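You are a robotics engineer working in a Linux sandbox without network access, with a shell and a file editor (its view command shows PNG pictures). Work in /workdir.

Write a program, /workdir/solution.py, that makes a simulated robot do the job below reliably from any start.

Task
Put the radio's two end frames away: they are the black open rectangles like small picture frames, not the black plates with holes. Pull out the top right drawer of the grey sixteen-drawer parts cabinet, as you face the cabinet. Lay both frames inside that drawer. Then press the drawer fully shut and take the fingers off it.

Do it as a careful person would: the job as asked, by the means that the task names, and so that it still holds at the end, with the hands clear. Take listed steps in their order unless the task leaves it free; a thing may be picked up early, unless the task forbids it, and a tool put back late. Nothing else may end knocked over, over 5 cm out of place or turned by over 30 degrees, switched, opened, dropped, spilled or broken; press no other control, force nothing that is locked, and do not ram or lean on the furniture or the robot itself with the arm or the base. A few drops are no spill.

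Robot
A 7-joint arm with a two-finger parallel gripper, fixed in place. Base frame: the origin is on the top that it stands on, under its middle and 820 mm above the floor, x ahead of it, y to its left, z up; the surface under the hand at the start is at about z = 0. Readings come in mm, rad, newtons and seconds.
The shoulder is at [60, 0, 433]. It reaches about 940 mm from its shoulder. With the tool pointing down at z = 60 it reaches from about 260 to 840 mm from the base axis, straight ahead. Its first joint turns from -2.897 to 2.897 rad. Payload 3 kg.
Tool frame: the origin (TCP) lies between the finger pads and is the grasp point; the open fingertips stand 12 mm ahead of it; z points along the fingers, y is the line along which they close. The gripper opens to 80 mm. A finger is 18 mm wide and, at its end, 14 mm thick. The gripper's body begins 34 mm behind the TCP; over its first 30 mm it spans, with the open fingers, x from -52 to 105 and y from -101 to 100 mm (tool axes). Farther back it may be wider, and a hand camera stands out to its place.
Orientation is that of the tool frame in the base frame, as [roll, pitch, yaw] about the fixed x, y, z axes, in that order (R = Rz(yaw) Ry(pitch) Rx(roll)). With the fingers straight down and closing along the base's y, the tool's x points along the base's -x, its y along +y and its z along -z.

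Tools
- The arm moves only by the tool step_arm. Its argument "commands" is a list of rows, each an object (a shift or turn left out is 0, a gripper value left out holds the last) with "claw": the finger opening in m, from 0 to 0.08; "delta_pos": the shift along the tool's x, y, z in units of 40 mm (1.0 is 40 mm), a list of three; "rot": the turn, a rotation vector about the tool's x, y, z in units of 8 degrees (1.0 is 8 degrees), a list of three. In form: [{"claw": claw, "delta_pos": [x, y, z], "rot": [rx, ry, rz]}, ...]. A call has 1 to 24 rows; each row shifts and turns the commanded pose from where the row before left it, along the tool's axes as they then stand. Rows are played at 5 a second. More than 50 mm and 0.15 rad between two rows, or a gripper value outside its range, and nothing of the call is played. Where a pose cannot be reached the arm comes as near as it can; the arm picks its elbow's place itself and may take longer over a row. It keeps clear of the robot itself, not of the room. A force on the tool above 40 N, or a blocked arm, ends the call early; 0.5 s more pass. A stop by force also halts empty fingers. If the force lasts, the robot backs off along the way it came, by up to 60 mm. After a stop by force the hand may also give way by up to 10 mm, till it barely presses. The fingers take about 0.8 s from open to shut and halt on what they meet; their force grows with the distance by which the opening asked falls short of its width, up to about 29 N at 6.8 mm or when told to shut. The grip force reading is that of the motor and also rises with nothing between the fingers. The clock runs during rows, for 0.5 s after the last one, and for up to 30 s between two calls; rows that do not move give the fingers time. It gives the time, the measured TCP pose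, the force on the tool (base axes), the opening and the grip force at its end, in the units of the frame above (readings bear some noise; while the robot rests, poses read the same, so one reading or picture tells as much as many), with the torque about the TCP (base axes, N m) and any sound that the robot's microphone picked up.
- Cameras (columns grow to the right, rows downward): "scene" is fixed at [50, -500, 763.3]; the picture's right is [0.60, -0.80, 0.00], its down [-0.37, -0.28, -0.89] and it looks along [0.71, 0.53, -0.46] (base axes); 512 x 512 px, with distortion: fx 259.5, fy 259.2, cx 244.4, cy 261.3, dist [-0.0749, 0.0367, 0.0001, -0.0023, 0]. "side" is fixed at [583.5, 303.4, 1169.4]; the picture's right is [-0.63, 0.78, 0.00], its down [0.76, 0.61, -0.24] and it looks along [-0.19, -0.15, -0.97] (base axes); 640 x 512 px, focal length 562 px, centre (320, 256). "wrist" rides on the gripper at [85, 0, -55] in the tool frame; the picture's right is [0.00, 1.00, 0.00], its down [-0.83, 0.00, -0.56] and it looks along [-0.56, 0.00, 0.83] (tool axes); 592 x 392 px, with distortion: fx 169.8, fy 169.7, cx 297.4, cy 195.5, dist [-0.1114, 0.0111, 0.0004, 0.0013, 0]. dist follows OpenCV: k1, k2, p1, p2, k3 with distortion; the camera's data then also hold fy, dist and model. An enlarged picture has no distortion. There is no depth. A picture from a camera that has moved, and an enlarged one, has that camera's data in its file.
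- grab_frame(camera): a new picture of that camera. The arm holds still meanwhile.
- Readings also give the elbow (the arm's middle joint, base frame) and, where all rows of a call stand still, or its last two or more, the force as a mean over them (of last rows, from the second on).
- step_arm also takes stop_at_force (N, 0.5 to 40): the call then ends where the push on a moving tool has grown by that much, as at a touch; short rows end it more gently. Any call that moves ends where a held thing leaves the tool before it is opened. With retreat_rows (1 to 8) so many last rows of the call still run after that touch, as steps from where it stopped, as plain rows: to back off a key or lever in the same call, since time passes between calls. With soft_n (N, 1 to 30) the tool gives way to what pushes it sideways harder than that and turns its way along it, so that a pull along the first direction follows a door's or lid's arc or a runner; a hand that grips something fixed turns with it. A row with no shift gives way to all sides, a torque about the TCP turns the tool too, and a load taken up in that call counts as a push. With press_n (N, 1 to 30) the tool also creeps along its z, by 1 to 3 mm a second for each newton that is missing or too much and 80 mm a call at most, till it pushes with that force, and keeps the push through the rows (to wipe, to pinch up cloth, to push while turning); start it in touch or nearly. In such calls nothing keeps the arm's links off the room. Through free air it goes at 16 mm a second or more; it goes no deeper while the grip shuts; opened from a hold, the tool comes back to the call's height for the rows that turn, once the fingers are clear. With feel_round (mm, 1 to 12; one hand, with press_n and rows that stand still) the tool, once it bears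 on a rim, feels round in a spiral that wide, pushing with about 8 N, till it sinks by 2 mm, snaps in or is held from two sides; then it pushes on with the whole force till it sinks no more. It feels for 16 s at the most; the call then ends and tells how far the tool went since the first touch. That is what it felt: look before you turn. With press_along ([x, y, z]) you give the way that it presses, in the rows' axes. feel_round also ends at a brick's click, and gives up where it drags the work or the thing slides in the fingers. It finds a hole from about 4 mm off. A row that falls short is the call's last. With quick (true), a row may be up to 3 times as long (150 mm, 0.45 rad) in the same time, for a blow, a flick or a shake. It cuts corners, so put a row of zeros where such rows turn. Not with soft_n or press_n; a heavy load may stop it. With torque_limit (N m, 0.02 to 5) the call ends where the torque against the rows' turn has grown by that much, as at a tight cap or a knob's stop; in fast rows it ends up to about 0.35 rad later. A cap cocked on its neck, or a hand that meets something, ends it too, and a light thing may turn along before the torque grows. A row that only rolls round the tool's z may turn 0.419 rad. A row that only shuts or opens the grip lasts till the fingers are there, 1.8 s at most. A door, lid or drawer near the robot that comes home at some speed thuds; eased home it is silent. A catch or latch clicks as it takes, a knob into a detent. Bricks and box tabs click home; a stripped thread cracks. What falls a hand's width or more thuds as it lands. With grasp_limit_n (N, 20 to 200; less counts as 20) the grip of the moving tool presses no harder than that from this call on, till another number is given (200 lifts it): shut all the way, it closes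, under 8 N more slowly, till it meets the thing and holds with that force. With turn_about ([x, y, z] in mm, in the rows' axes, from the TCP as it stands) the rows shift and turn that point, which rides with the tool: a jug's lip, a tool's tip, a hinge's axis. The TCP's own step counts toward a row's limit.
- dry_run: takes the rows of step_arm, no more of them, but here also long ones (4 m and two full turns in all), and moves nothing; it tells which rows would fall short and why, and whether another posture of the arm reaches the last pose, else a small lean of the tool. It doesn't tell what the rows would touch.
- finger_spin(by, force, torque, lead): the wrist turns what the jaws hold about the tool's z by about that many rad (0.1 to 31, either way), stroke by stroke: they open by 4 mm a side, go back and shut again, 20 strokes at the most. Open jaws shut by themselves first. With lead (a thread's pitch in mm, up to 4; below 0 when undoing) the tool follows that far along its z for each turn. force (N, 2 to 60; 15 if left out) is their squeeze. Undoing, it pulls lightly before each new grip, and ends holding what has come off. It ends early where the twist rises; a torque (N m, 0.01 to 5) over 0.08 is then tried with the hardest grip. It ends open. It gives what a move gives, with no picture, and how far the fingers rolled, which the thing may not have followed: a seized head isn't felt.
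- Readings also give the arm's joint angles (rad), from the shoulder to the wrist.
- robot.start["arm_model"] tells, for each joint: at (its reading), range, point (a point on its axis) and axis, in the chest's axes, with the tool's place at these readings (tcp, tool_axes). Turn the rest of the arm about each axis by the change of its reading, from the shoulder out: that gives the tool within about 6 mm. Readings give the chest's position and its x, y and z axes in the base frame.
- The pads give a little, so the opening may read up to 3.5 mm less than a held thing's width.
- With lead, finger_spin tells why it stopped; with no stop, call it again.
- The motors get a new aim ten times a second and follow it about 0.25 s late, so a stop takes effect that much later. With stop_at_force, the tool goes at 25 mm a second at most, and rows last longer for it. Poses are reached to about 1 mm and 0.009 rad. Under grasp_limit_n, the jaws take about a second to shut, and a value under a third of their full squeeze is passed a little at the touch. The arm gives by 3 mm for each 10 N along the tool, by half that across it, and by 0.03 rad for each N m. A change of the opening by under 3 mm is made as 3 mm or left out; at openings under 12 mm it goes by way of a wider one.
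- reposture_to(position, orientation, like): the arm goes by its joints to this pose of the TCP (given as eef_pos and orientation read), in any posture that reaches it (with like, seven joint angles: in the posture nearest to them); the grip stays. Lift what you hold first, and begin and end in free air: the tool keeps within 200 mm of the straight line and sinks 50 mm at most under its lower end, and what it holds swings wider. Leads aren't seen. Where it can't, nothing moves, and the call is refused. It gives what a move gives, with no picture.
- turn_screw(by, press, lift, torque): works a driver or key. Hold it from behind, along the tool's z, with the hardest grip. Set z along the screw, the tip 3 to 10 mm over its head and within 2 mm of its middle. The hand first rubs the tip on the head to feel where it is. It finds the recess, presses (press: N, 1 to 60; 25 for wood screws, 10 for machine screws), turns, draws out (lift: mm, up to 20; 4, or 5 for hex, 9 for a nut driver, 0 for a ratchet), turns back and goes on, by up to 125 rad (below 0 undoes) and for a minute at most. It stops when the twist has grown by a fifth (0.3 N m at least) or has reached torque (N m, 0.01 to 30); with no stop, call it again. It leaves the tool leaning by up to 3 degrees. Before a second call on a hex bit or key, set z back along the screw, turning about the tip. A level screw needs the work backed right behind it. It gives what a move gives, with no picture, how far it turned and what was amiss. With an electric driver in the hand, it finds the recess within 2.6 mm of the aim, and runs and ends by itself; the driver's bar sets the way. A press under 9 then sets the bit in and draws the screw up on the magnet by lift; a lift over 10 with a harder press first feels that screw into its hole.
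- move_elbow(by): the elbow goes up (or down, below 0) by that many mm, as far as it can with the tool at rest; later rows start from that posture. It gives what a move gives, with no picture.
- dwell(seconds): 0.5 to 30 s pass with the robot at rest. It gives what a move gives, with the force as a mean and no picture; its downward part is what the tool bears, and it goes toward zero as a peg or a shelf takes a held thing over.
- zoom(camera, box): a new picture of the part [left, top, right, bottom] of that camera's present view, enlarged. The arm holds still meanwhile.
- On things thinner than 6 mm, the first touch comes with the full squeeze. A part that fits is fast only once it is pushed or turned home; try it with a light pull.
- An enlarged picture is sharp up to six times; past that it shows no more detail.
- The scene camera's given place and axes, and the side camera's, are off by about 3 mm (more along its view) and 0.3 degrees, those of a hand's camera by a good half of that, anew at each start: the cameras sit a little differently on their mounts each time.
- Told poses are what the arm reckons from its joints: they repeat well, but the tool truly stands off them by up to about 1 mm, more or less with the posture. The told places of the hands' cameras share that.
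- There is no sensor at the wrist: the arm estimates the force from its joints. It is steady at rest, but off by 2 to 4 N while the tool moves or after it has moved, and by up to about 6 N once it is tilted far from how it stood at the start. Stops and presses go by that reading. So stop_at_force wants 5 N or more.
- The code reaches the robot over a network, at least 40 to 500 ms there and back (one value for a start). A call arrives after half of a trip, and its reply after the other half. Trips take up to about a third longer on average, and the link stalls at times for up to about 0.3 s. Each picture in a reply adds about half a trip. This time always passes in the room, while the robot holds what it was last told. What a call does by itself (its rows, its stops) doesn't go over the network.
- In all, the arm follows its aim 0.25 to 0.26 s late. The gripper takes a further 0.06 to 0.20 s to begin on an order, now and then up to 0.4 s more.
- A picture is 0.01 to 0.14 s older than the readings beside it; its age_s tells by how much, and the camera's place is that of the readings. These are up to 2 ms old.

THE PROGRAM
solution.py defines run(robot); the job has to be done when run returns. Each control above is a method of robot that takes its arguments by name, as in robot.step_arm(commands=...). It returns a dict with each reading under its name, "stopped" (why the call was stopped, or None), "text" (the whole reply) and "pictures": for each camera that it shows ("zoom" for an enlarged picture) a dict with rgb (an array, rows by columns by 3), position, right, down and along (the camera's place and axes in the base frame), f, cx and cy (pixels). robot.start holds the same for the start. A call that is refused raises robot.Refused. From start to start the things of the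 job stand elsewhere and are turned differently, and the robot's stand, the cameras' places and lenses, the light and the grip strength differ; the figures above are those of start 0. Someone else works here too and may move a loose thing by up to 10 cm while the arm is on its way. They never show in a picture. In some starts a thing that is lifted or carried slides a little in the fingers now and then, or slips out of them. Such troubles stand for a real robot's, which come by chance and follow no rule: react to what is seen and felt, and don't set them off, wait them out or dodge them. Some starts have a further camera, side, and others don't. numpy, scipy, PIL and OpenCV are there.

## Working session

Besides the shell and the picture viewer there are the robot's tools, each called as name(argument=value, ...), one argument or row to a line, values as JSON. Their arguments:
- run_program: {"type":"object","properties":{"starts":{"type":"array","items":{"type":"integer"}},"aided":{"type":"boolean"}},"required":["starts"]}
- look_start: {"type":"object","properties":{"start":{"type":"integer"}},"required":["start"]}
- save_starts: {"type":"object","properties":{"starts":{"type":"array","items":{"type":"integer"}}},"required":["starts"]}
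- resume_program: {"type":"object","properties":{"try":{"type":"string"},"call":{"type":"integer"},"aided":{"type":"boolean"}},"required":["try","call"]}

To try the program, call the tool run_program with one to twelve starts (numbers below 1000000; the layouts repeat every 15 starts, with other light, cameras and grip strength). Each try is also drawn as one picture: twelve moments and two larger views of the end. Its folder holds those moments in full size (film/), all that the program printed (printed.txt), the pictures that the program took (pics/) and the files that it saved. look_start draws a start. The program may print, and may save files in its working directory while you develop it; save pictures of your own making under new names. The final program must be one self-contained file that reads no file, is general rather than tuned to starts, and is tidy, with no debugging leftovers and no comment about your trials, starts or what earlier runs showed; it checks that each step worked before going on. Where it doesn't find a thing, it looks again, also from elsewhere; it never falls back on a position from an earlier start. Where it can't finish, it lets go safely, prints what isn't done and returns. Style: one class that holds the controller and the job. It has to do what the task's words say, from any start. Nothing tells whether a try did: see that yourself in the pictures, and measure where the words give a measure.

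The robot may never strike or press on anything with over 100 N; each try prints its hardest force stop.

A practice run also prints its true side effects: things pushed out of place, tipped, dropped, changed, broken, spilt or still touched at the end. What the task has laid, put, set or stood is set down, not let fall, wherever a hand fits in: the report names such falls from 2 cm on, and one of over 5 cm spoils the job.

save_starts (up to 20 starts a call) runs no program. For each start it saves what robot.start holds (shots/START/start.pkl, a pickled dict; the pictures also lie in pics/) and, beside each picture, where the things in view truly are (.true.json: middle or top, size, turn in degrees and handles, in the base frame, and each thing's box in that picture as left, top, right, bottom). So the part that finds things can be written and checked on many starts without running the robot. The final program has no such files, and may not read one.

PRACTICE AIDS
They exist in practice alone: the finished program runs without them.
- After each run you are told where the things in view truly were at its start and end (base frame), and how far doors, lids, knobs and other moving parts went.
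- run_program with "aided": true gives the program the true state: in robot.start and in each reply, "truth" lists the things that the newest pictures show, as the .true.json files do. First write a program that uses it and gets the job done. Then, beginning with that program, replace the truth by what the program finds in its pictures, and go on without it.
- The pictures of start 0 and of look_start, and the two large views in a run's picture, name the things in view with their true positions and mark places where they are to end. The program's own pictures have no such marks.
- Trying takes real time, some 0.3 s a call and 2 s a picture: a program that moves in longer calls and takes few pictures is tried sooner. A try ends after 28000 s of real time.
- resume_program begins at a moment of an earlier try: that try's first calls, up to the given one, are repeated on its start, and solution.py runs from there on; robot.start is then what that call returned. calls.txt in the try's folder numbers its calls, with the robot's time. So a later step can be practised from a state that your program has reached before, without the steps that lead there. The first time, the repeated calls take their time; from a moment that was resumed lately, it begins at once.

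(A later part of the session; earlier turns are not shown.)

View /workdir/dev/m.png

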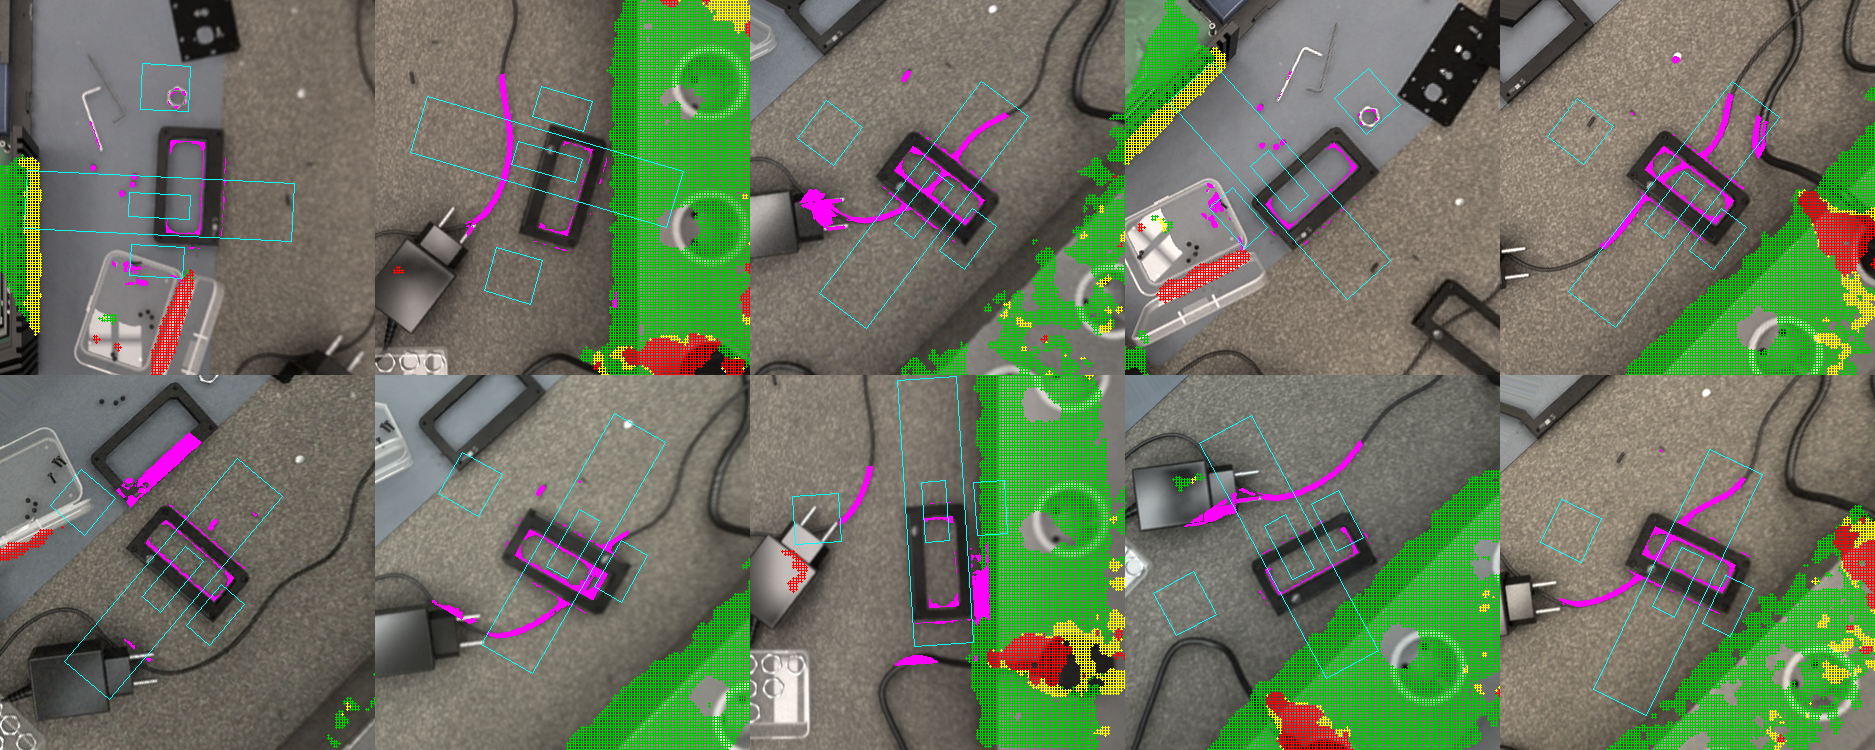

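```bash
cd /workdir; ls; ls dev runs; wc -l dev/main.py; cat dev/main.py
```

```text
dev
pics
runs
shots
solution.py
start0
dev:
base.py
exp1.py
exp2.py
exp3.py
exp4.py
exp5.py
geo.py
ld.py
m.png
m_scene.png
m_side.png
m_wrist.png
main.py
mont.py
t1.py
t10.py
t11.py
t2.py
t3.py
t4.py
t5.py
t6.py
t7.py
t8.py
t9.py
v1.py
v2.py
v3.py

runs:
002_start0
003_start0
004_start0
005_start11
005_start13
005_start3
005_start5
005_start7
005_start9
006_start20
006_start22
006_start23
006_start25
006_start26
006_start29
006_start33
006_start36
862 dev/main.py
"""Puts the radio's two end frames into the top right drawer of the parts cabinet.

Everything is found with the hand camera. Lengths are in mm, angles in rad.
"""
from collections import namedtuple

import cv2
import numpy as np
from scipy.optimize import least_squares
from scipy.spatial.transform import Rotation

EX, EY, UP = np.eye(3)
FLAT = np.array([1.0, 1.0, 0.0])

# The arm.
SHOULDER = np.array([60.0, 0.0, 0.0])
TWIST_RANGE = (-1.95, 3.3)     # of the hand about the vertical, 0 with its camera to the base
SURVEY_RADIUS, SURVEY_HEIGHT = 370.0, 500.0
HIGH, LOW = 345.0, 150.0       # heights at which the hand clears the cabinet, and the bench's things

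# The hand, in tool axes.
CAMERA_AT = np.array([85.0, 0.0, -55.0])
CAMERA_AXES = np.array([[0, 1, 0], [-0.8268, 0, -0.5625], [-0.5625, 0, 0.8268]])
FINGER_ROW = 0.21              # the fingers fill the camera's view below this slope
FINGERTIP, PALM = 12.0, -34.5
FINGER_HALF, TIP_THICK, ROOT_THICK = 9.0, 14.5, 26.0
PAD_THICK, PAD_CORNER = 9.4, 10.4
# Its underside, as (least x, greatest x, half length in y, z).
UNDERSIDE = ((-11, 11, 30, -8), (-11, 11, 37, -22), (-22, 22, 100, PALM), (-30, 30, 103, -44),
             (-53, -30, 20, -44), (30, 72, 8, -66), (72, 106, 18, -48), (-55, 55, 103, -100))

# The cabinet: x out of its front, y to the right as one faces it, the origin on the bench
# under the middle of the right column.
COLUMN, ROW = 97.0, 73.0
CABINET_RIGHT, CABINET_LEFT, CABINET_TOP, CABINET_DEPTH = 52.5, -343.5, 299.0, 156.0
DRAWER_HALF, DRAWER_FLOOR, DRAWER_RIM, DRAWER_INNER_FRONT = 43.0, 231.0, 290.0, -2.5
TAB_HALF, TAB_BACK, TAB_FRONT, TAB_LOW, TAB_HIGH = 27.5, 2.0, 17.0, 262.0, 265.0
TAB_LEAN = np.radians(20)      # of the fingers towards the cabinet, at the tab
PULL = 122.0

# An end frame: x along it, z out of its upper face. One long bar is wider than the other.
FRAME_THICK, LONG_BAR, END_BAR = 5.0, 9.4, 7.1
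FRAME_COUNT = 2

Frame = namedtuple("Frame", "centre axes length width skew")   # half length, half width
Grasp = namedtuple("Grasp", "cost bar axes width at_end")      # bar: middle of its upper face


class Unfinished(Exception):
    """A step has failed and cannot be made good."""


# ---------------------------------------------------------------- geometry and cameras

def unit(v):
    return np.asarray(v, float) / np.linalg.norm(v)


def heading(angle):
    return np.array([np.cos(angle), np.sin(angle), 0.0])


def bearing(v):
    return np.arctan2(v[1], v[0])


def turned(rotation_vector):
    return Rotation.from_rotvec(rotation_vector).as_matrix()


def tool_axes(camera_side, lean=0.0):
    """Fingers down, the camera towards `camera_side`, the fingertips leaning away from it."""
    x = unit(camera_side * FLAT)
    return np.column_stack([x, np.cross(-UP, x), -UP]) @ turned(-lean * EY)


def twist(place, axes):
    """How far the wrist is turned with the tool there, within the span of its joint."""
    angle = bearing(axes[:, 0]) - bearing(SHOULDER - place)
    lowest = np.mean(TWIST_RANGE) - np.pi
    return (angle - lowest) % (2 * np.pi) + lowest


def grid(centre, half, pitch, ex=EX):
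    """Points of a level square; columns run along ex, rows to the left of it."""
    steps = np.arange(-round(half / pitch), round(half / pitch) + 1) * pitch
    return centre + steps[None, :, None] * ex + steps[:, None, None] * np.cross(UP, ex)


def make_view(picture, shift):
    """A picture with its camera, the camera moved by `shift` along its own axes."""
    axes = np.array([picture["right"], picture["down"], picture["along"]], float)
    grey = np.asarray(picture["rgb"], np.float32).mean(axis=2)
    return {"eye": np.asarray(picture["position"], float) + shift @ axes, "axes": axes,
            "f": picture["f"], "fy": picture.get("fy", picture["f"]),
            "centre": (picture["cx"], picture["cy"]), "dist": picture.get("dist"),
            "grey": grey, "log": np.log(grey + 8.0), "last_row": FINGER_ROW}


def project(view, points):
    """Pixel columns and rows of points, and which of them the picture shows."""
    local = (points - view["eye"]) @ view["axes"].T
    depth = np.maximum(local[..., 2], 1e-3)
    x, y = np.clip(local[..., 0] / depth, -3, 3), np.clip(local[..., 1] / depth, -3, 3)
    seen = (local[..., 2] > 1) & (y < view["last_row"]) & (x * x + y * y < 6)
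    if view["dist"] is not None:
        k1, k2, p1, p2 = view["dist"][:4]
        r = x * x + y * y
        gain = 1 + k1 * r + k2 * r * r
        x, y = (x * gain + 2 * p1 * x * y + p2 * (r + 2 * x * x),
                y * gain + 2 * p2 * x * y + p1 * (r + 2 * y * y))
    u, v = view["centre"][0] + view["f"] * x - 0.5, view["centre"][1] + view["fy"] * y - 0.5
    rows, columns = view["grey"].shape
    return u, v, seen & (u > 1) & (v > 1) & (u < columns - 2) & (v < rows - 2)


def sample(image, u, v):
    return cv2.remap(image, u.astype(np.float32), v.astype(np.float32), cv2.INTER_LINEAR,
                     borderMode=cv2.BORDER_REPLICATE)


def shades(view, points):
    """The logarithm of the brightness at a grid of points, and which of them are seen."""
    u, v, seen = project(view, points)
    return sample(view["log"], u, v), seen


# ---------------------------------------------------------------- fitting shapes to edges

def edge_points(edges, spacing):
    """Points along edges (from, to, way to the lighter side or 0), with tangents and ways."""
    points, tangents, ways = [], [], []
    for a, b, way in edges:
        a, b = np.asarray(a, float), np.asarray(b, float)
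        count = max(2, int(np.linalg.norm(b - a) / spacing))
        points.append(np.linspace(a, b, count))
        tangents.append(np.tile(unit(b - a), (count, 1)))
        ways.append(np.tile(np.zeros(3) + way, (count, 1)))
    return np.vstack(points), np.vstack(tangents), np.vstack(ways)


def match_edges(view, points, tangents, ways, reach, contrast):
    """Looks within `reach` across each edge point for the step in brightness there."""
    u, v, seen = project(view, points)
    at = np.column_stack([u, v])
    along = np.column_stack(project(view, points + tangents)[:2]) - at
    along /= np.linalg.norm(along, axis=1, keepdims=True) + 1e-9
    across = along[:, ::-1] * [1, -1]
    side = np.sum((np.column_stack(project(view, points + ways)[:2]) - at) * across, axis=1)
    across[side < 0] *= -1
    scale = view["f"] / np.median(np.linalg.norm(points - view["eye"], axis=1))
    span = max(2.0, reach * scale)
    offsets = np.arange(-span - 1, span + 1.01, 0.5)
    line = at[:, None] + offsets[None, :, None] * across[:, None]
    profile = np.mean([sample(view["grey"], *np.moveaxis(line + k * along[:, None], 2, 0))
                       for k in (-2, -1, 0, 1, 2)], axis=0)
    rise = profile[:, 4:] - profile[:, :-4]
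    rise = np.where(ways.any(axis=1)[:, None], rise, np.abs(rise))
    rows = np.arange(len(points))
    peak = 1 + np.argmax(rise[:, 1:-1], axis=1)
    before, best, after = rise[rows, peak - 1], rise[rows, peak], rise[rows, peak + 1]
    nudge = np.clip((after - before) / np.maximum(2 * (2 * best - before - after), 1e-6), -1, 1)
    found = at + (offsets[peak + 2] + 0.5 * nudge)[:, None] * across
    strong = seen & (best > contrast * (profile[rows, peak + 2] + 8))
    return found, across / scale, strong, seen


def fit_edges(views, model, guess, spread, reaches, contrast):
    """Fits model(values, view) -> (points, tangents, ways) to the edges in the views.

    `spread` tells how far each value may stray from its guess. Gives the values and the
    share of the visible model points that have an edge right on them.
    """
    guess, spread = np.asarray(guess, float), np.asarray(spread, float)
    values = guess.copy()

    def gaps(trial):
        parts = []
        for view, (found, across, strong, _) in zip(views, matches):
            at = np.column_stack(project(view, model(trial, view)[0])[:2])
            parts.append(np.sum((at - found) * across, axis=1)[strong])
        return np.concatenate(parts)

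    def residuals(trial, reach):
        gap = gaps(trial) / (reach / 4)
        return np.concatenate([np.sign(gap) * np.sqrt(np.log1p(gap * gap)),
                               (trial - guess) / spread])

    for reach in reaches:
        matches = [match_edges(view, *model(values, view), reach, contrast) for view in views]
        values = least_squares(residuals, values, x_scale=spread, max_nfev=15, args=(reach,)).x
    visible = sum(match[3].sum() for match in matches)
    return values, np.sum(np.abs(gaps(values)) < reaches[-1] / 2) / max(visible, 20)


def fit_camera_shift(picture, gap):
    """How far the hand camera sits off its told place, from the finger pads in its view."""
    view = dict(make_view(picture, np.zeros(3)), eye=CAMERA_AT, axes=CAMERA_AXES, last_row=np.inf)
    edges = []
    for side in (-1, 1):
        inner, outer = side * (gap / 2 + 2), side * (gap / 2 + PAD_THICK)
        edges += [((FINGER_HALF, outer, -3), (FINGER_HALF, outer, 7), side * EY),
                  ((FINGER_HALF, inner, PAD_CORNER), (FINGER_HALF, outer - side, PAD_CORNER), UP)]
    points, tangents, ways = edge_points(edges, 0.5)
    return fit_edges([view], lambda shift, _: (points - shift @ CAMERA_AXES, tangents, ways),
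                     np.zeros(3), [3, 3, 3], (6, 3, 1.2), 0.15)


# ---------------------------------------------------------------- the cabinet

def outline_edges():
    """The level edges of the cabinet's top and shelves."""
    back, top = -CABINET_DEPTH, CABINET_TOP
    edges = [((x, CABINET_LEFT, z), (x, CABINET_RIGHT, z), 0)
             for x, z in [(back, top), (0, top)] + [(0, 5 + k * ROW) for k in range(4)]]
    return edges + [((0, y, top), (back, y, top), 0) for y in (CABINET_LEFT, CABINET_RIGHT)]


def tab_edges(y=0.0, drop=0.0):
    """The outline of a drawer's tab, which looks lighter than what is round it."""
    low, high = TAB_LOW - drop, TAB_HIGH - drop
    edges = [((TAB_BACK, y - 22, high), (TAB_BACK, y + 22, high), EX),
             ((TAB_FRONT, y - 22, low), (TAB_FRONT, y + 22, low), -EX)]
    for side in (-1, 1):
        at, middle = y + side * TAB_HALF, (low + high) / 2
        edges.append(((TAB_BACK + 3, at, middle), (TAB_FRONT - 2, at, middle), -side * EY))
    return edges


def front_edges(columns, rows):
    """The edges of drawer fronts and their tabs, counted from the top right."""
    edges = []
    for y in -COLUMN * np.array(columns):
        for drop in ROW * np.array(rows):
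            low, high = DRAWER_FLOOR - drop + 6, DRAWER_RIM - drop - 6
            edges += tab_edges(y, drop)
            edges += [((0, y + side * DRAWER_HALF, low), (0, y + side * DRAWER_HALF, high),
                       -side * EY) for side in (-1, 1)]
    return edges


def fit_cabinet(views, edges, pose, spread, reaches, spacing=4.0):
    """Fits the pose (x, y, z, yaw) of cabinet edges; gives it with the share of them found."""
    points, tangents, ways = edge_points(edges, spacing)

    def model(values, _):
        turn = turned(values[3] * UP).T
        return points @ turn + values[:3], tangents @ turn, ways @ turn

    return fit_edges(views, model, pose, spread, reaches, 0.04)


def edge_maps(views, floor, heights):
    """Over a floor grid: the way that level edges run at each height, and upright edges."""
    level = {z: np.zeros(floor.shape[:2], np.complex64) for z in heights}
    upright = np.zeros(floor.shape[:2], np.float32)
    upright_heights = np.arange(25, CABINET_TOP - 20, 25)
    for view in views:
        slope_v, slope_u = np.gradient(cv2.GaussianBlur(view["log"], (0, 0), 1.0))
        for z in [*heights, *upright_heights]:
            u, v, seen = project(view, floor + z * UP)
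            slope = sample(slope_u, u, v) + 1j * sample(slope_v, u, v)
            weight = seen * np.abs(slope) ** 2 / (np.abs(slope) ** 2 + 0.02 ** 2)
            if z in level:
                (u_y, u_x), (v_y, v_x) = np.gradient(u), np.gradient(v)
                normal = slope.real * (u_x + 1j * u_y) + slope.imag * (v_x + 1j * v_y)
                level[z] += weight * np.exp(2j * np.angle(normal))
            else:
                u_up, v_up, _ = project(view, floor + (z + 1) * UP)
                angle = np.angle(slope * (u_up - u - 1j * (v_up - v)))
                upright -= weight * np.cos(2 * angle) / len(upright_heights)
    return level, cv2.GaussianBlur(upright, (0, 0), 0.8)


def find_cabinet(views):
    """The cabinet's pose, searched for all round the robot, and the share of its edges found."""
    pitch, outline = 5.0, outline_edges()
    floor = grid(np.zeros(3), 1200, pitch)
    level, upright = edge_maps(views, floor, {a[2] for a, _, _ in outline})
    size, middle = floor.shape[:2], floor.shape[0] // 2
    faces_robot = (np.linalg.norm(floor, axis=2) < 1000) & (floor[..., 0] < -250)

    def at(image, x, y):
        return np.roll(image, (-round(y / pitch), -round(x / pitch)), axis=(0, 1))

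    peaks = []
    for yaw in np.radians(np.arange(0, 360, 2.0)):
        turn = cv2.getRotationMatrix2D((middle, middle), np.degrees(yaw), 1)
        lines = {z: cv2.warpAffine((ways * np.exp(-2j * yaw)).real.astype(np.float32), turn, size)
                 for z, ways in level.items()}
        posts = cv2.warpAffine(upright, turn, size)
        score = sum(at(posts, 0, COLUMN / 2 - k * COLUMN) for k in range(5))
        for a, b, _ in outline:
            length = np.abs(np.subtract(a, b)[:2] / pitch).astype(int) | 1
            line = cv2.blur(lines[a[2]], tuple(length.tolist()))
            score += (1 if a[0] == b[0] else -1) * at(line, (a[0] + b[0]) / 2, (a[1] + b[1]) / 2)
        score[~faces_robot] = -np.inf
        for _ in range(2):
            row, column = np.unravel_index(np.argmax(score), size)
            peaks.append((score[row, column], [*turned(yaw * UP) @ floor[row, column], yaw]))
            score[max(row - 9, 0):row + 10, max(column - 9, 0):column + 10] = -np.inf
    poses = []
    for _, pose in sorted(peaks, key=lambda peak: -peak[0]):
        if all(np.linalg.norm(np.subtract(pose, other)[:2]) > 45 for other in poses):
            poses.append(pose)
    edges = outline + front_edges(range(4), range(4))
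    return max((fit_cabinet(views, edges, pose, [15, 15, 2, 0.05], (14, 8, 5))
                for pose in poses[:10]), key=lambda fit: fit[1])


# ---------------------------------------------------------------- the frames

def spot_frames(view, centre, half, pitch=1.5):
    """Dark open rectangles on the level square round `centre`, as (score, centre, yaw)."""
< truncated lines 371-627 >
...      if box is None:
            return self.robot.grab_frame(camera="wrist")["pictures"]["wrist"]
        return self.robot.zoom(camera="wrist", box=box)["pictures"]["zoom"]

    def box_round(self, points):
        """The part of the hand camera's view that holds these points."""
        lens = dict(self.lens, eye=CAMERA_AT, axes=CAMERA_AXES)
        u, v, _ = project(lens, (points.reshape(-1, 3) - self.at) @ self.axes)
        rows, columns = lens["grey"].shape
        return [int(np.clip(u.min(), 0, columns - 40)), int(np.clip(v.min(), 0, rows - 40)),
                int(np.clip(u.max(), 40, columns)), int(np.clip(v.max(), 40, rows))]

    def look(self, centre=None, half=0.0):
        """The hand camera's view, enlarged to the level square round `centre` if given."""
        box = None
        if centre is not None:
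            box = self.box_round(grid(centre, half, half, unit(self.axes[:, 0] * FLAT)))
        return make_view(self.picture(box), self.camera_shift)

    def calibrate(self):
        """Finds where the hand camera truly sits, once the fingers are seen clearly."""
        pads = np.array([(x, y, z) for x in (-20, 25) for y in (-62, 62) for z in (-8, 22)])
        picture = self.picture(self.box_round(self.at + pads @ self.axes.T))
        shift, share = fit_camera_shift(picture, self.gap)
        if share > 0.85:
            self.camera_shift = shift

    def survey_from(self, azimuth):
        """Looks over the bench from high up, notes the frames seen, and gives the wide view."""
        out = heading(np.radians(azimuth))
        place = SHOULDER + SURVEY_RADIUS * out + SURVEY_HEIGHT * UP
        move = self.travel if self.camera_shift.any() else self.reposture
        move(place, tool_axes(-out, np.radians(15)))
        if not self.camera_shift.any():
            self.calibrate()
        centre = SHOULDER + 500 * out + FRAME_THICK * UP
        close = self.look(centre, 260)
        for height in (0, 22, 45):
            for _, spot, yaw in spot_frames(close, centre + height * UP, 400)[:6]:
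                frame, share = fit_frame([close], level_frame(spot, yaw), (6, 4, 2.5), 0.5, 0.05, 1)
                if share > 0.8 and is_black(frame, close) and not self.in_drawer(frame.centre, close):
                    self.note(frame.centre)
        return self.look()

    def note(self, place):
        if all(np.linalg.norm((place - other)[:2]) > 45 for other in self.sightings):
            self.sightings.append(place)

    # ---- the cabinet

    def cabinet_point(self, x, y, z):
        return self.cabinet[:3] + turned(self.cabinet[3] * UP) @ np.array([x, y, z])

    def in_cabinet_axes(self, points):
        return (points - self.cabinet[:3]) @ turned(self.cabinet[3] * UP)

    def near_cabinet(self, place):
        if self.cabinet is None:
            return False
        x, y, _ = self.in_cabinet_axes(place)
        return x < PULL + 150 and y < CABINET_RIGHT + 125

    def in_drawer(self, place, view):
        """Whether what seems to lie at `place` may be seen in the open drawer instead."""
        if self.cabinet is None or self.opening < 50:
            return False
        eye, place = self.in_cabinet_axes(view["eye"]), self.in_cabinet_axes(place)
        x, y, _ = eye + (place - eye) * (eye[2] - DRAWER_FLOOR) / (eye[2] - place[2])
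        return abs(y) < DRAWER_HALF and x < self.opening

    def drawer_axes(self, lean=0.0):
        return tool_axes(heading(self.cabinet[3]), lean)

    def locate_cabinet(self):
        views = []
        for azimuths in ((85, 45, 5), (105, 65, 25, -15, -50)):
            views += [self.survey_from(azimuth) for azimuth in azimuths]
            pose, share = find_cabinet(views)
            if share > 0.38 and self.measure_cabinet(pose):
                return
        raise Unfinished("the parts cabinet was not found")

    def measure_cabinet(self, pose):
        """Measures the pose from near by, and makes sure that this is the right column."""
        for _ in range(3):
            self.cabinet, views = pose, []
            for x, y, z in ((85, -85, 385), (85, 10, 350)):
                self.travel(self.cabinet_point(x, y, z), self.drawer_axes(TAB_LEAN))
                views.append(self.look(self.cabinet_point(0, y / 2 - 10, 240), 115))
            pose, share = fit_cabinet(views, front_edges(range(3), range(2)), pose,
                                      [8, 8, 3, 0.03], (10, 5, 2.5))
            beyond, own = (fit_cabinet(views[1:], front_edges([column], range(2)), pose,
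                                       [0.1, 0.1, 0.1, 0.001], (4,))[1] for column in (-1, 0))
            if share > 0.5 and own > 0.6 and beyond < 0.5:
                self.cabinet = pose
                return True
            step = COLUMN if beyond >= 0.5 else -COLUMN if own <= 0.6 else 0
            pose = pose + np.append(turned(pose[3] * UP) @ EY * step, 0)
        self.cabinet = None
        return False

    def measure_opening(self):
        """Looks how far the drawer stands out, by its tab."""
        self.travel(self.cabinet_point(self.opening + 10, 0, 350), self.drawer_axes())
        view = self.look(self.cabinet_point(self.opening / 2 + 10, 0, TAB_HIGH), self.opening / 2 + 45)
        out = np.append(heading(self.cabinet[3]), 0)
        fits = [fit_cabinet([view], tab_edges(), self.cabinet + out * distance,
                            [3, 0.3, 0.1, 0.002], (3, 1.6), 1.5)
                for distance in np.arange(0, PULL + 8, 4)]
        pose, share = max(fits, key=lambda fit: fit[1])
        print("opening", (pose - self.cabinet) @ out, share)
        if share > 0.6:
            self.opening = (pose - self.cabinet) @ out
        return share > 0.6

    def open_drawer(self):
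        """Pinches the tab by its side edges and pulls until the drawer is seen to be out."""
        axes, out = self.drawer_axes(TAB_LEAN), heading(self.cabinet[3])
        for _ in range(3):
            grip = self.cabinet_point(self.opening + TAB_FRONT - 1, 0, TAB_HIGH + 2)
            self.travel(grip + 30 * out, axes)
            self.set_jaws(2 * TAB_HALF + 17)
            self.line(grip, axes, step=5, stop_at_force=7)
            self.set_jaws(0)
            if abs(self.gap - 2 * TAB_HALF) < 4:
                start = self.at
                self.line(self.aim + (PULL - self.opening) * out, axes, step=5, stop_at_force=18)
                self.opening += (self.at - start) @ out
            self.set_jaws(2 * TAB_HALF + 17)
            self.line(self.aim + 20 * out, axes)
            print("pulled", self.opening)
            self.measure_opening()
            if self.opening > PULL - 4:
                return
        raise Unfinished("the drawer could not be pulled out")

    def shut_drawer(self):
        """Eases the drawer home with the shut fingers on its tab, and looks whether it is."""
        axes, out = self.drawer_axes(TAB_LEAN), heading(self.cabinet[3])
        home = self.cabinet_point(TAB_FRONT + FINGERTIP, 0, TAB_HIGH + 2)
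        for force in (8, 14):
            self.travel(home + (self.opening + 20) * out, axes)
            self.set_jaws(0)
            if self.line(home + 8 * out, axes, step=5, stop_at_force=force + 4):
                self.line(home - 10 * out, axes, step=1.5, stop_at_force=force)
            self.opening = max(0.0, (self.at - home) @ out)
            print("pushed", (self.at - home) @ out)
            self.line(self.aim + 40 * out, axes, step=15)
            self.measure_opening()
            if self.opening < 2.5:
                return
        raise Unfinished(f"the drawer still stands out by {self.opening:.0f} mm")

    # ---- the frames

    def inspect(self, place):
        """Measures the frame near a place from three sides. Gives it with its grasps, or None."""
        for _ in range(3):
            out = unit((place - SHOULDER) * FLAT)
            left, views = np.cross(UP, out), []
            for ahead, aside in ((-15, 30), (30, 30), (30, -30)):
                self.travel(self.view_place(place + ahead * out + aside * left), tool_axes(-out))
                views.append(self.look(place, 150))
            fits = [fit_frame(views, level_frame(spot, yaw), (9, 5, 3, 1.5), 12, 0.15, 1)
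                    for height in (5, 25, 48)
                    for _, spot, yaw in spot_frames(views[2], place * FLAT + height * UP, 170)[:3]]
            fits = [fit for fit in fits if fit[1] > 0.6 and is_black(fit[0], views[2])]
            if not fits:
                return None
            frame, share = max(fits, key=lambda fit: fit[1] - np.linalg.norm(fit[0].centre - place) / 500)
            offset, place = np.linalg.norm((frame.centre - place)[:2]), frame.centre
            if offset < 30:
                close = self.look(place, 65)
                frame, share = fit_frame(views + [close], frame, (3, 1.5), 5, 0.1, 1)
                things = standing_things(views, place - FRAME_THICK * UP)
                return frame, plan_grasps(frame, things, litter(frame, close))
        return None

    def view_place(self, place):
        """A place for the hand above `place`, clear of the cabinet and of the wall behind it."""
        x, y, z = self.in_cabinet_axes(place)
        place = self.cabinet_point(max(x, 90 - CABINET_DEPTH), y, z + 225)
        return place * FLAT + max(place[2], HIGH) * UP if self.near_cabinet(place) else place

    def pick(self, frame, grasps):
        """Takes the frame by one bar. Gives the grasp and the frame in tool axes, or None."""
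        grasps = [grasp for grasp in grasps if not any(
            np.linalg.norm(grasp.bar - other.bar) < 8 and grasp.axes[:, 0] @ other.axes[:, 0] > 0.9
            for other in self.failed_grasps)] or grasps
        grasp = grasps[0]
        down = grasp.axes[:, 2]
        print("grasp", np.round(grasp.bar, 1), round(grasp.cost, 1), round(grasp.width, 1), grasp.at_end, round(twist(grasp.bar, grasp.axes), 2))
        self.set_jaws(jaw_opening(grasp.width))
        self.travel(grasp.bar - 75 * down, grasp.axes)
        seen, share = fit_frame([self.look(frame.centre, 55)], frame, (4, 2, 1.5), 0.2, 0.005, 0.1)
        moved = (seen.centre - frame.centre) * FLAT
        print("hover", np.round(moved, 1), share)
        if share < 0.6 or np.linalg.norm(moved) > 4:
            return None
        bar = seen.centre + seen.axes @ ((grasp.bar - frame.centre) @ frame.axes)
        self.line(bar - (FINGERTIP + 45) * down, grasp.axes)
        if self.line(bar - (FINGERTIP + 4) * down, grasp.axes, step=5, stop_at_force=6):
            if not self.line(bar + (FRAME_THICK + 3 - FINGERTIP) * down, grasp.axes, step=1.5, stop_at_force=5):
                self.line(self.aim - 0.5 * down, grasp.axes)
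        depth = (self.at - bar) @ down + FINGERTIP
        print("depth", depth, np.round((self.at - bar) @ grasp.axes, 1))
        if depth > 2.5:
            self.set_jaws(0)
            print("gap", self.gap)
            held = seen._replace(centre=(seen.centre - self.at) @ self.axes, axes=self.axes.T @ seen.axes)
            if self.holds(grasp) and self.line(self.aim - 30 * down, grasp.axes, step=5, stop_at_force=10) and self.holds(grasp):
                return grasp, held
            self.set_jaws(jaw_opening(grasp.width))
        self.failed_grasps.append(grasp)
        self.line(bar - 75 * down, grasp.axes, step=15)
        return None

    def holds(self, grasp):
        return grasp.width - 3.5 < self.gap < grasp.width + 1.5

    def laying_pose(self, grasp, held):
        """The deepest pose in the open drawer for the hand with this frame in it."""
        out, right = heading(self.cabinet[3]), heading(self.cabinet[3] + np.pi / 2)
        front, side = self.opening + DRAWER_INNER_FRONT, np.sign(held.centre[1])
        finger = grasp.width / 2 + ROOT_THICK + 2
        if grasp.at_end:
            # The hand lies along the drawer and slopes from the cabinet's top to the front rim.
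            x = (finger + front - abs(held.centre[1]) - held.length) / 2
            slope = (CABINET_TOP - DRAWER_RIM) / front
            axes = turned(slope * right) @ tool_axes(side * right)
            y, z = -side * held.centre[0], CABINET_TOP - slope * x
        else:
            axes = self.drawer_axes()
            x = np.clip(68.0, held.length + 4 - held.centre[0], front - held.length - 5 - held.centre[0])
            y, z = side * (abs(held.centre[1]) + held.width - finger) / 2, DRAWER_RIM
        return self.cabinet_point(x, y, z + 2 + PALM), axes

    def lay_in_drawer(self, grasp, held):
        """Carries the frame to the drawer and lays it in. Tells whether it was held till then."""
        place, axes = self.laying_pose(grasp, held)
        above = place * FLAT + HIGH * UP
        carried = (self.line(self.aim * FLAT + HIGH * UP, step=30) and self.swing(above, axes, step=35))
        print("carried", carried, self.gap)
        if not self.holds(grasp):
            return False
        in_world = held._replace(centre=self.at + self.axes @ held.centre, axes=self.axes @ held.axes)
        seen, share = fit_frame([self.look(in_world.centre, 55)], in_world, (6, 3, 1.5), 1, 0.05, 0.1)
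        print("in hand", np.round(held.centre, 1), np.round((seen.centre - self.at) @ self.axes, 1), np.round(Rotation.from_matrix(in_world.axes.T @ seen.axes).as_rotvec(degrees=True), 1), share)
        self.line(place + 52 * UP, axes)
        ok = self.line(place, axes, step=4, stop_at_force=6)
        print("laid", ok, np.round(self.in_cabinet_axes(self.at), 1), self.gap)
        if not self.holds(grasp):
            return False
        self.set_jaws(max(self.gap + 4.5, 12.5))
        self.line(place * FLAT + HIGH * UP, axes, step=15)
        self.look(self.cabinet_point(60, 0, DRAWER_FLOOR), 70)
        return True

    def stow_frames(self):
        for _ in range(12):
            if self.stowed == FRAME_COUNT:
                return
            for azimuth in (45, 5, 85, 25, 65, -30):
                if self.sightings:
                    break
                self.survey_from(azimuth)
            if not self.sightings:
                raise Unfinished("a frame was not found")
            found = self.inspect(self.sightings.pop(0))
            if found is None:
                continue
            print("frame", np.round(found[0].centre, 1))
            picked = self.pick(*found)
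            if picked and self.lay_in_drawer(*picked):
                self.stowed += 1
            else:
                self.sightings.insert(0, found[0].centre)
        raise Unfinished("a frame could not be picked up")

    def run(self):
        try:
            self.locate_cabinet()
            print("cabinet", np.round(self.cabinet_point(-73, 0, 0), 1), np.degrees(self.cabinet[3]), np.round(self.sightings))
            self.open_drawer()
            self.stow_frames()
            self.shut_drawer()
        except Unfinished as trouble:
            print("Not done:", trouble)


def run(robot):
    FrameStower(robot).run()
```

```bash
cd /workdir; cat dev/t11.py dev/ld.py dev/geo.py dev/mont.py
```

```text
from main import *; from ld import *; import time
np.set_printoptions(precision=1,suppress=True,linewidth=200)
tiles=[]
for L in logs():
    s=fit_camera_shift(L['fing'],L['fing']['gap'])[0]
    for k,f in enumerate(L['frames']):
        if k==0 and L['name'][-2:] not in('20','23'): continue
        V=[make_view(L[f'f{k}_{j}'],s) for j in range(3)]; C=make_view(L[f'c{k}'],s)
        fr,sh=fit_frame(V+[C],level_frame(np.array(f['centre'])+[0,0,2],np.radians(f['yaw'])),(9,5,3,1.5),12,.15,1)
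        t=time.time(); th=standing_things(V,fr.centre-5*UP); sc=litter(fr,C); G=plan_grasps(fr,th,sc); g=G[0]
        print(L['name'],round(sh,2),round(time.time()-t,1),is_black(fr,V[1]),[(round(x.cost,1),x.at_end,round(clearance(x.bar-7*x.axes[:,2],x.axes,th),1)) for x in G[:2]])
        P=grid(fr.centre*FLAT,140,.75); u,v,_=project(V[1],P); im=cv2.convertScaleAbs(sample(L[f'f{k}_1']['rgb'][:,:,::-1].copy(),u,v),alpha=1.3)
        px=lambda p:np.round((p-P[0,0])[...,:2]/.75).astype(int)
        for (a,b),z in zip(px(th),th[:,2]):
            if z>35: cv2.circle(im,(a,b),1,(0,200,0) if z<44 else (0,255,255) if z<50 else (0,0,255),-1)
        q=px(sc); im[q[:,1],q[:,0]]=(255,0,255)
        for lo,hi,hf in ((-9,9,jaw_opening(g.width)/2+14.5),(-22,22,100),(72,106,18),(-53,-30,20)):
            cv2.polylines(im,[px(g.bar+np.array([[lo,-hf,0],[hi,-hf,0],[hi,hf,0],[lo,hf,0]])@g.axes.T)],True,(255,255,0),1)
        tiles.append(im)
cv2.imwrite('m.png',np.vstack([np.hstack(tiles[k:k+5]) for k in range(0,len(tiles),5)]))
import pickle,glob,numpy as np
def logs(pat='../runs/006_start*/log.pkl'):
    for f in sorted(glob.glob(pat)):
        L=pickle.load(open(f,'rb')); L['name']=f.split('/')[2]
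        dr=[t for t in L['truth'] if t['name']=='top right parts cabinet drawer'][0]
        n=np.array(dr['axis']); n/=np.linalg.norm(n); h=(np.array(dr['handles'][0])+np.array(dr['centre'])+83*n)/2
        L['cab']=np.array([*(h-10*n)[:2],np.arctan2(n[1],n[0])%(2*np.pi)])
        yield L
import numpy as np, cv2, pickle, json
from scipy.spatial.transform import Rotation as Rot
def project(pic,P):
    d=np.asarray(P,float)-np.asarray(pic['position'])
    z=d@np.asarray(pic['along']); zz=np.maximum(z,1e-6)
    x=d@np.asarray(pic['right'])/zz; y=d@np.asarray(pic['down'])/zz
    if pic.get('dist') is not None:
        k1,k2,p1,p2,k3=pic['dist']; r=x*x+y*y; g=1+k1*r+k2*r*r
        x,y=x*g+2*p1*x*y+p2*(r+2*x*x),y*g+p1*(r+2*y*y)+2*p2*x*y
    return pic['cx']+pic['f']*x,pic['cy']+pic.get('fy',pic['f'])*y
def load(f):
    p=json.load(open(f[:-4]+'.json')); p={k:(np.array(v) if isinstance(v,list) else v) for k,v in p.items()}
    p['rgb']=cv2.imread(f)[:,:,::-1].copy(); return p
def ortho(pic,o,ex,ey,xr,yr,s,grid=10,gain=1):
    xs=np.arange(xr[0],xr[1],1/s); ys=np.arange(yr[0],yr[1],1/s)
    P=np.asarray(o,float)+xs[None,:,None]*np.asarray(ex,float)+ys[:,None,None]*np.asarray(ey,float)
    u,v=project(pic,P)
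    im=cv2.remap(pic['rgb'][:,:,::-1].copy(),u.astype('f4'),v.astype('f4'),cv2.INTER_CUBIC)
    im=np.clip(im*float(gain),0,255).astype('u1')
    if grid:
        ov=im.copy()
        for g in range(int(np.ceil(xr[0]/grid))*grid,int(xr[1]),grid):
            k=int(round((g-xr[0])*s)); cv2.line(ov,(k,0),(k,im.shape[0]),(0,0,255) if g==0 else (0,200,0),1); cv2.putText(im,str(g),(k+1,10),0,0.33,(0,255,255),1); cv2.putText(ov,str(g),(k+1,10),0,0.33,(0,255,255),1)
        for g in range(int(np.ceil(yr[0]/grid))*grid,int(yr[1]),grid):
            k=int(round((g-yr[0])*s)); cv2.line(ov,(0,k),(im.shape[1],k),(0,0,255) if g==0 else (0,200,0),1); cv2.putText(im,str(g),(1,k-1),0,0.33,(0,255,255),1); cv2.putText(ov,str(g),(1,k-1),0,0.33,(0,255,255),1)
        im=cv2.addWeighted(im,0.75,ov,0.25,0)
    return im
import sys,cv2,numpy as np
out,n=sys.argv[1],int(sys.argv[2]); fs=sys.argv[3:]
ims=[cv2.imread(f) for f in fs]
H=max(i.shape[0] for i in ims); W=max(i.shape[1] for i in ims)
T=[]
for f,i in zip(fs,ims):
    t=np.zeros((H,W,3),np.uint8); t[:i.shape[0],:i.shape[1]]=i; cv2.putText(t,f[-32:],(3,14),0,0.45,(0,255,255),1); T.append(t)
while len(T)%n: T.append(np.zeros((H,W,3),np.uint8))
cv2.imwrite(out,np.vstack([np.hstack(T[k:k+n]) for k in range(0,len(T),n)]))
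```

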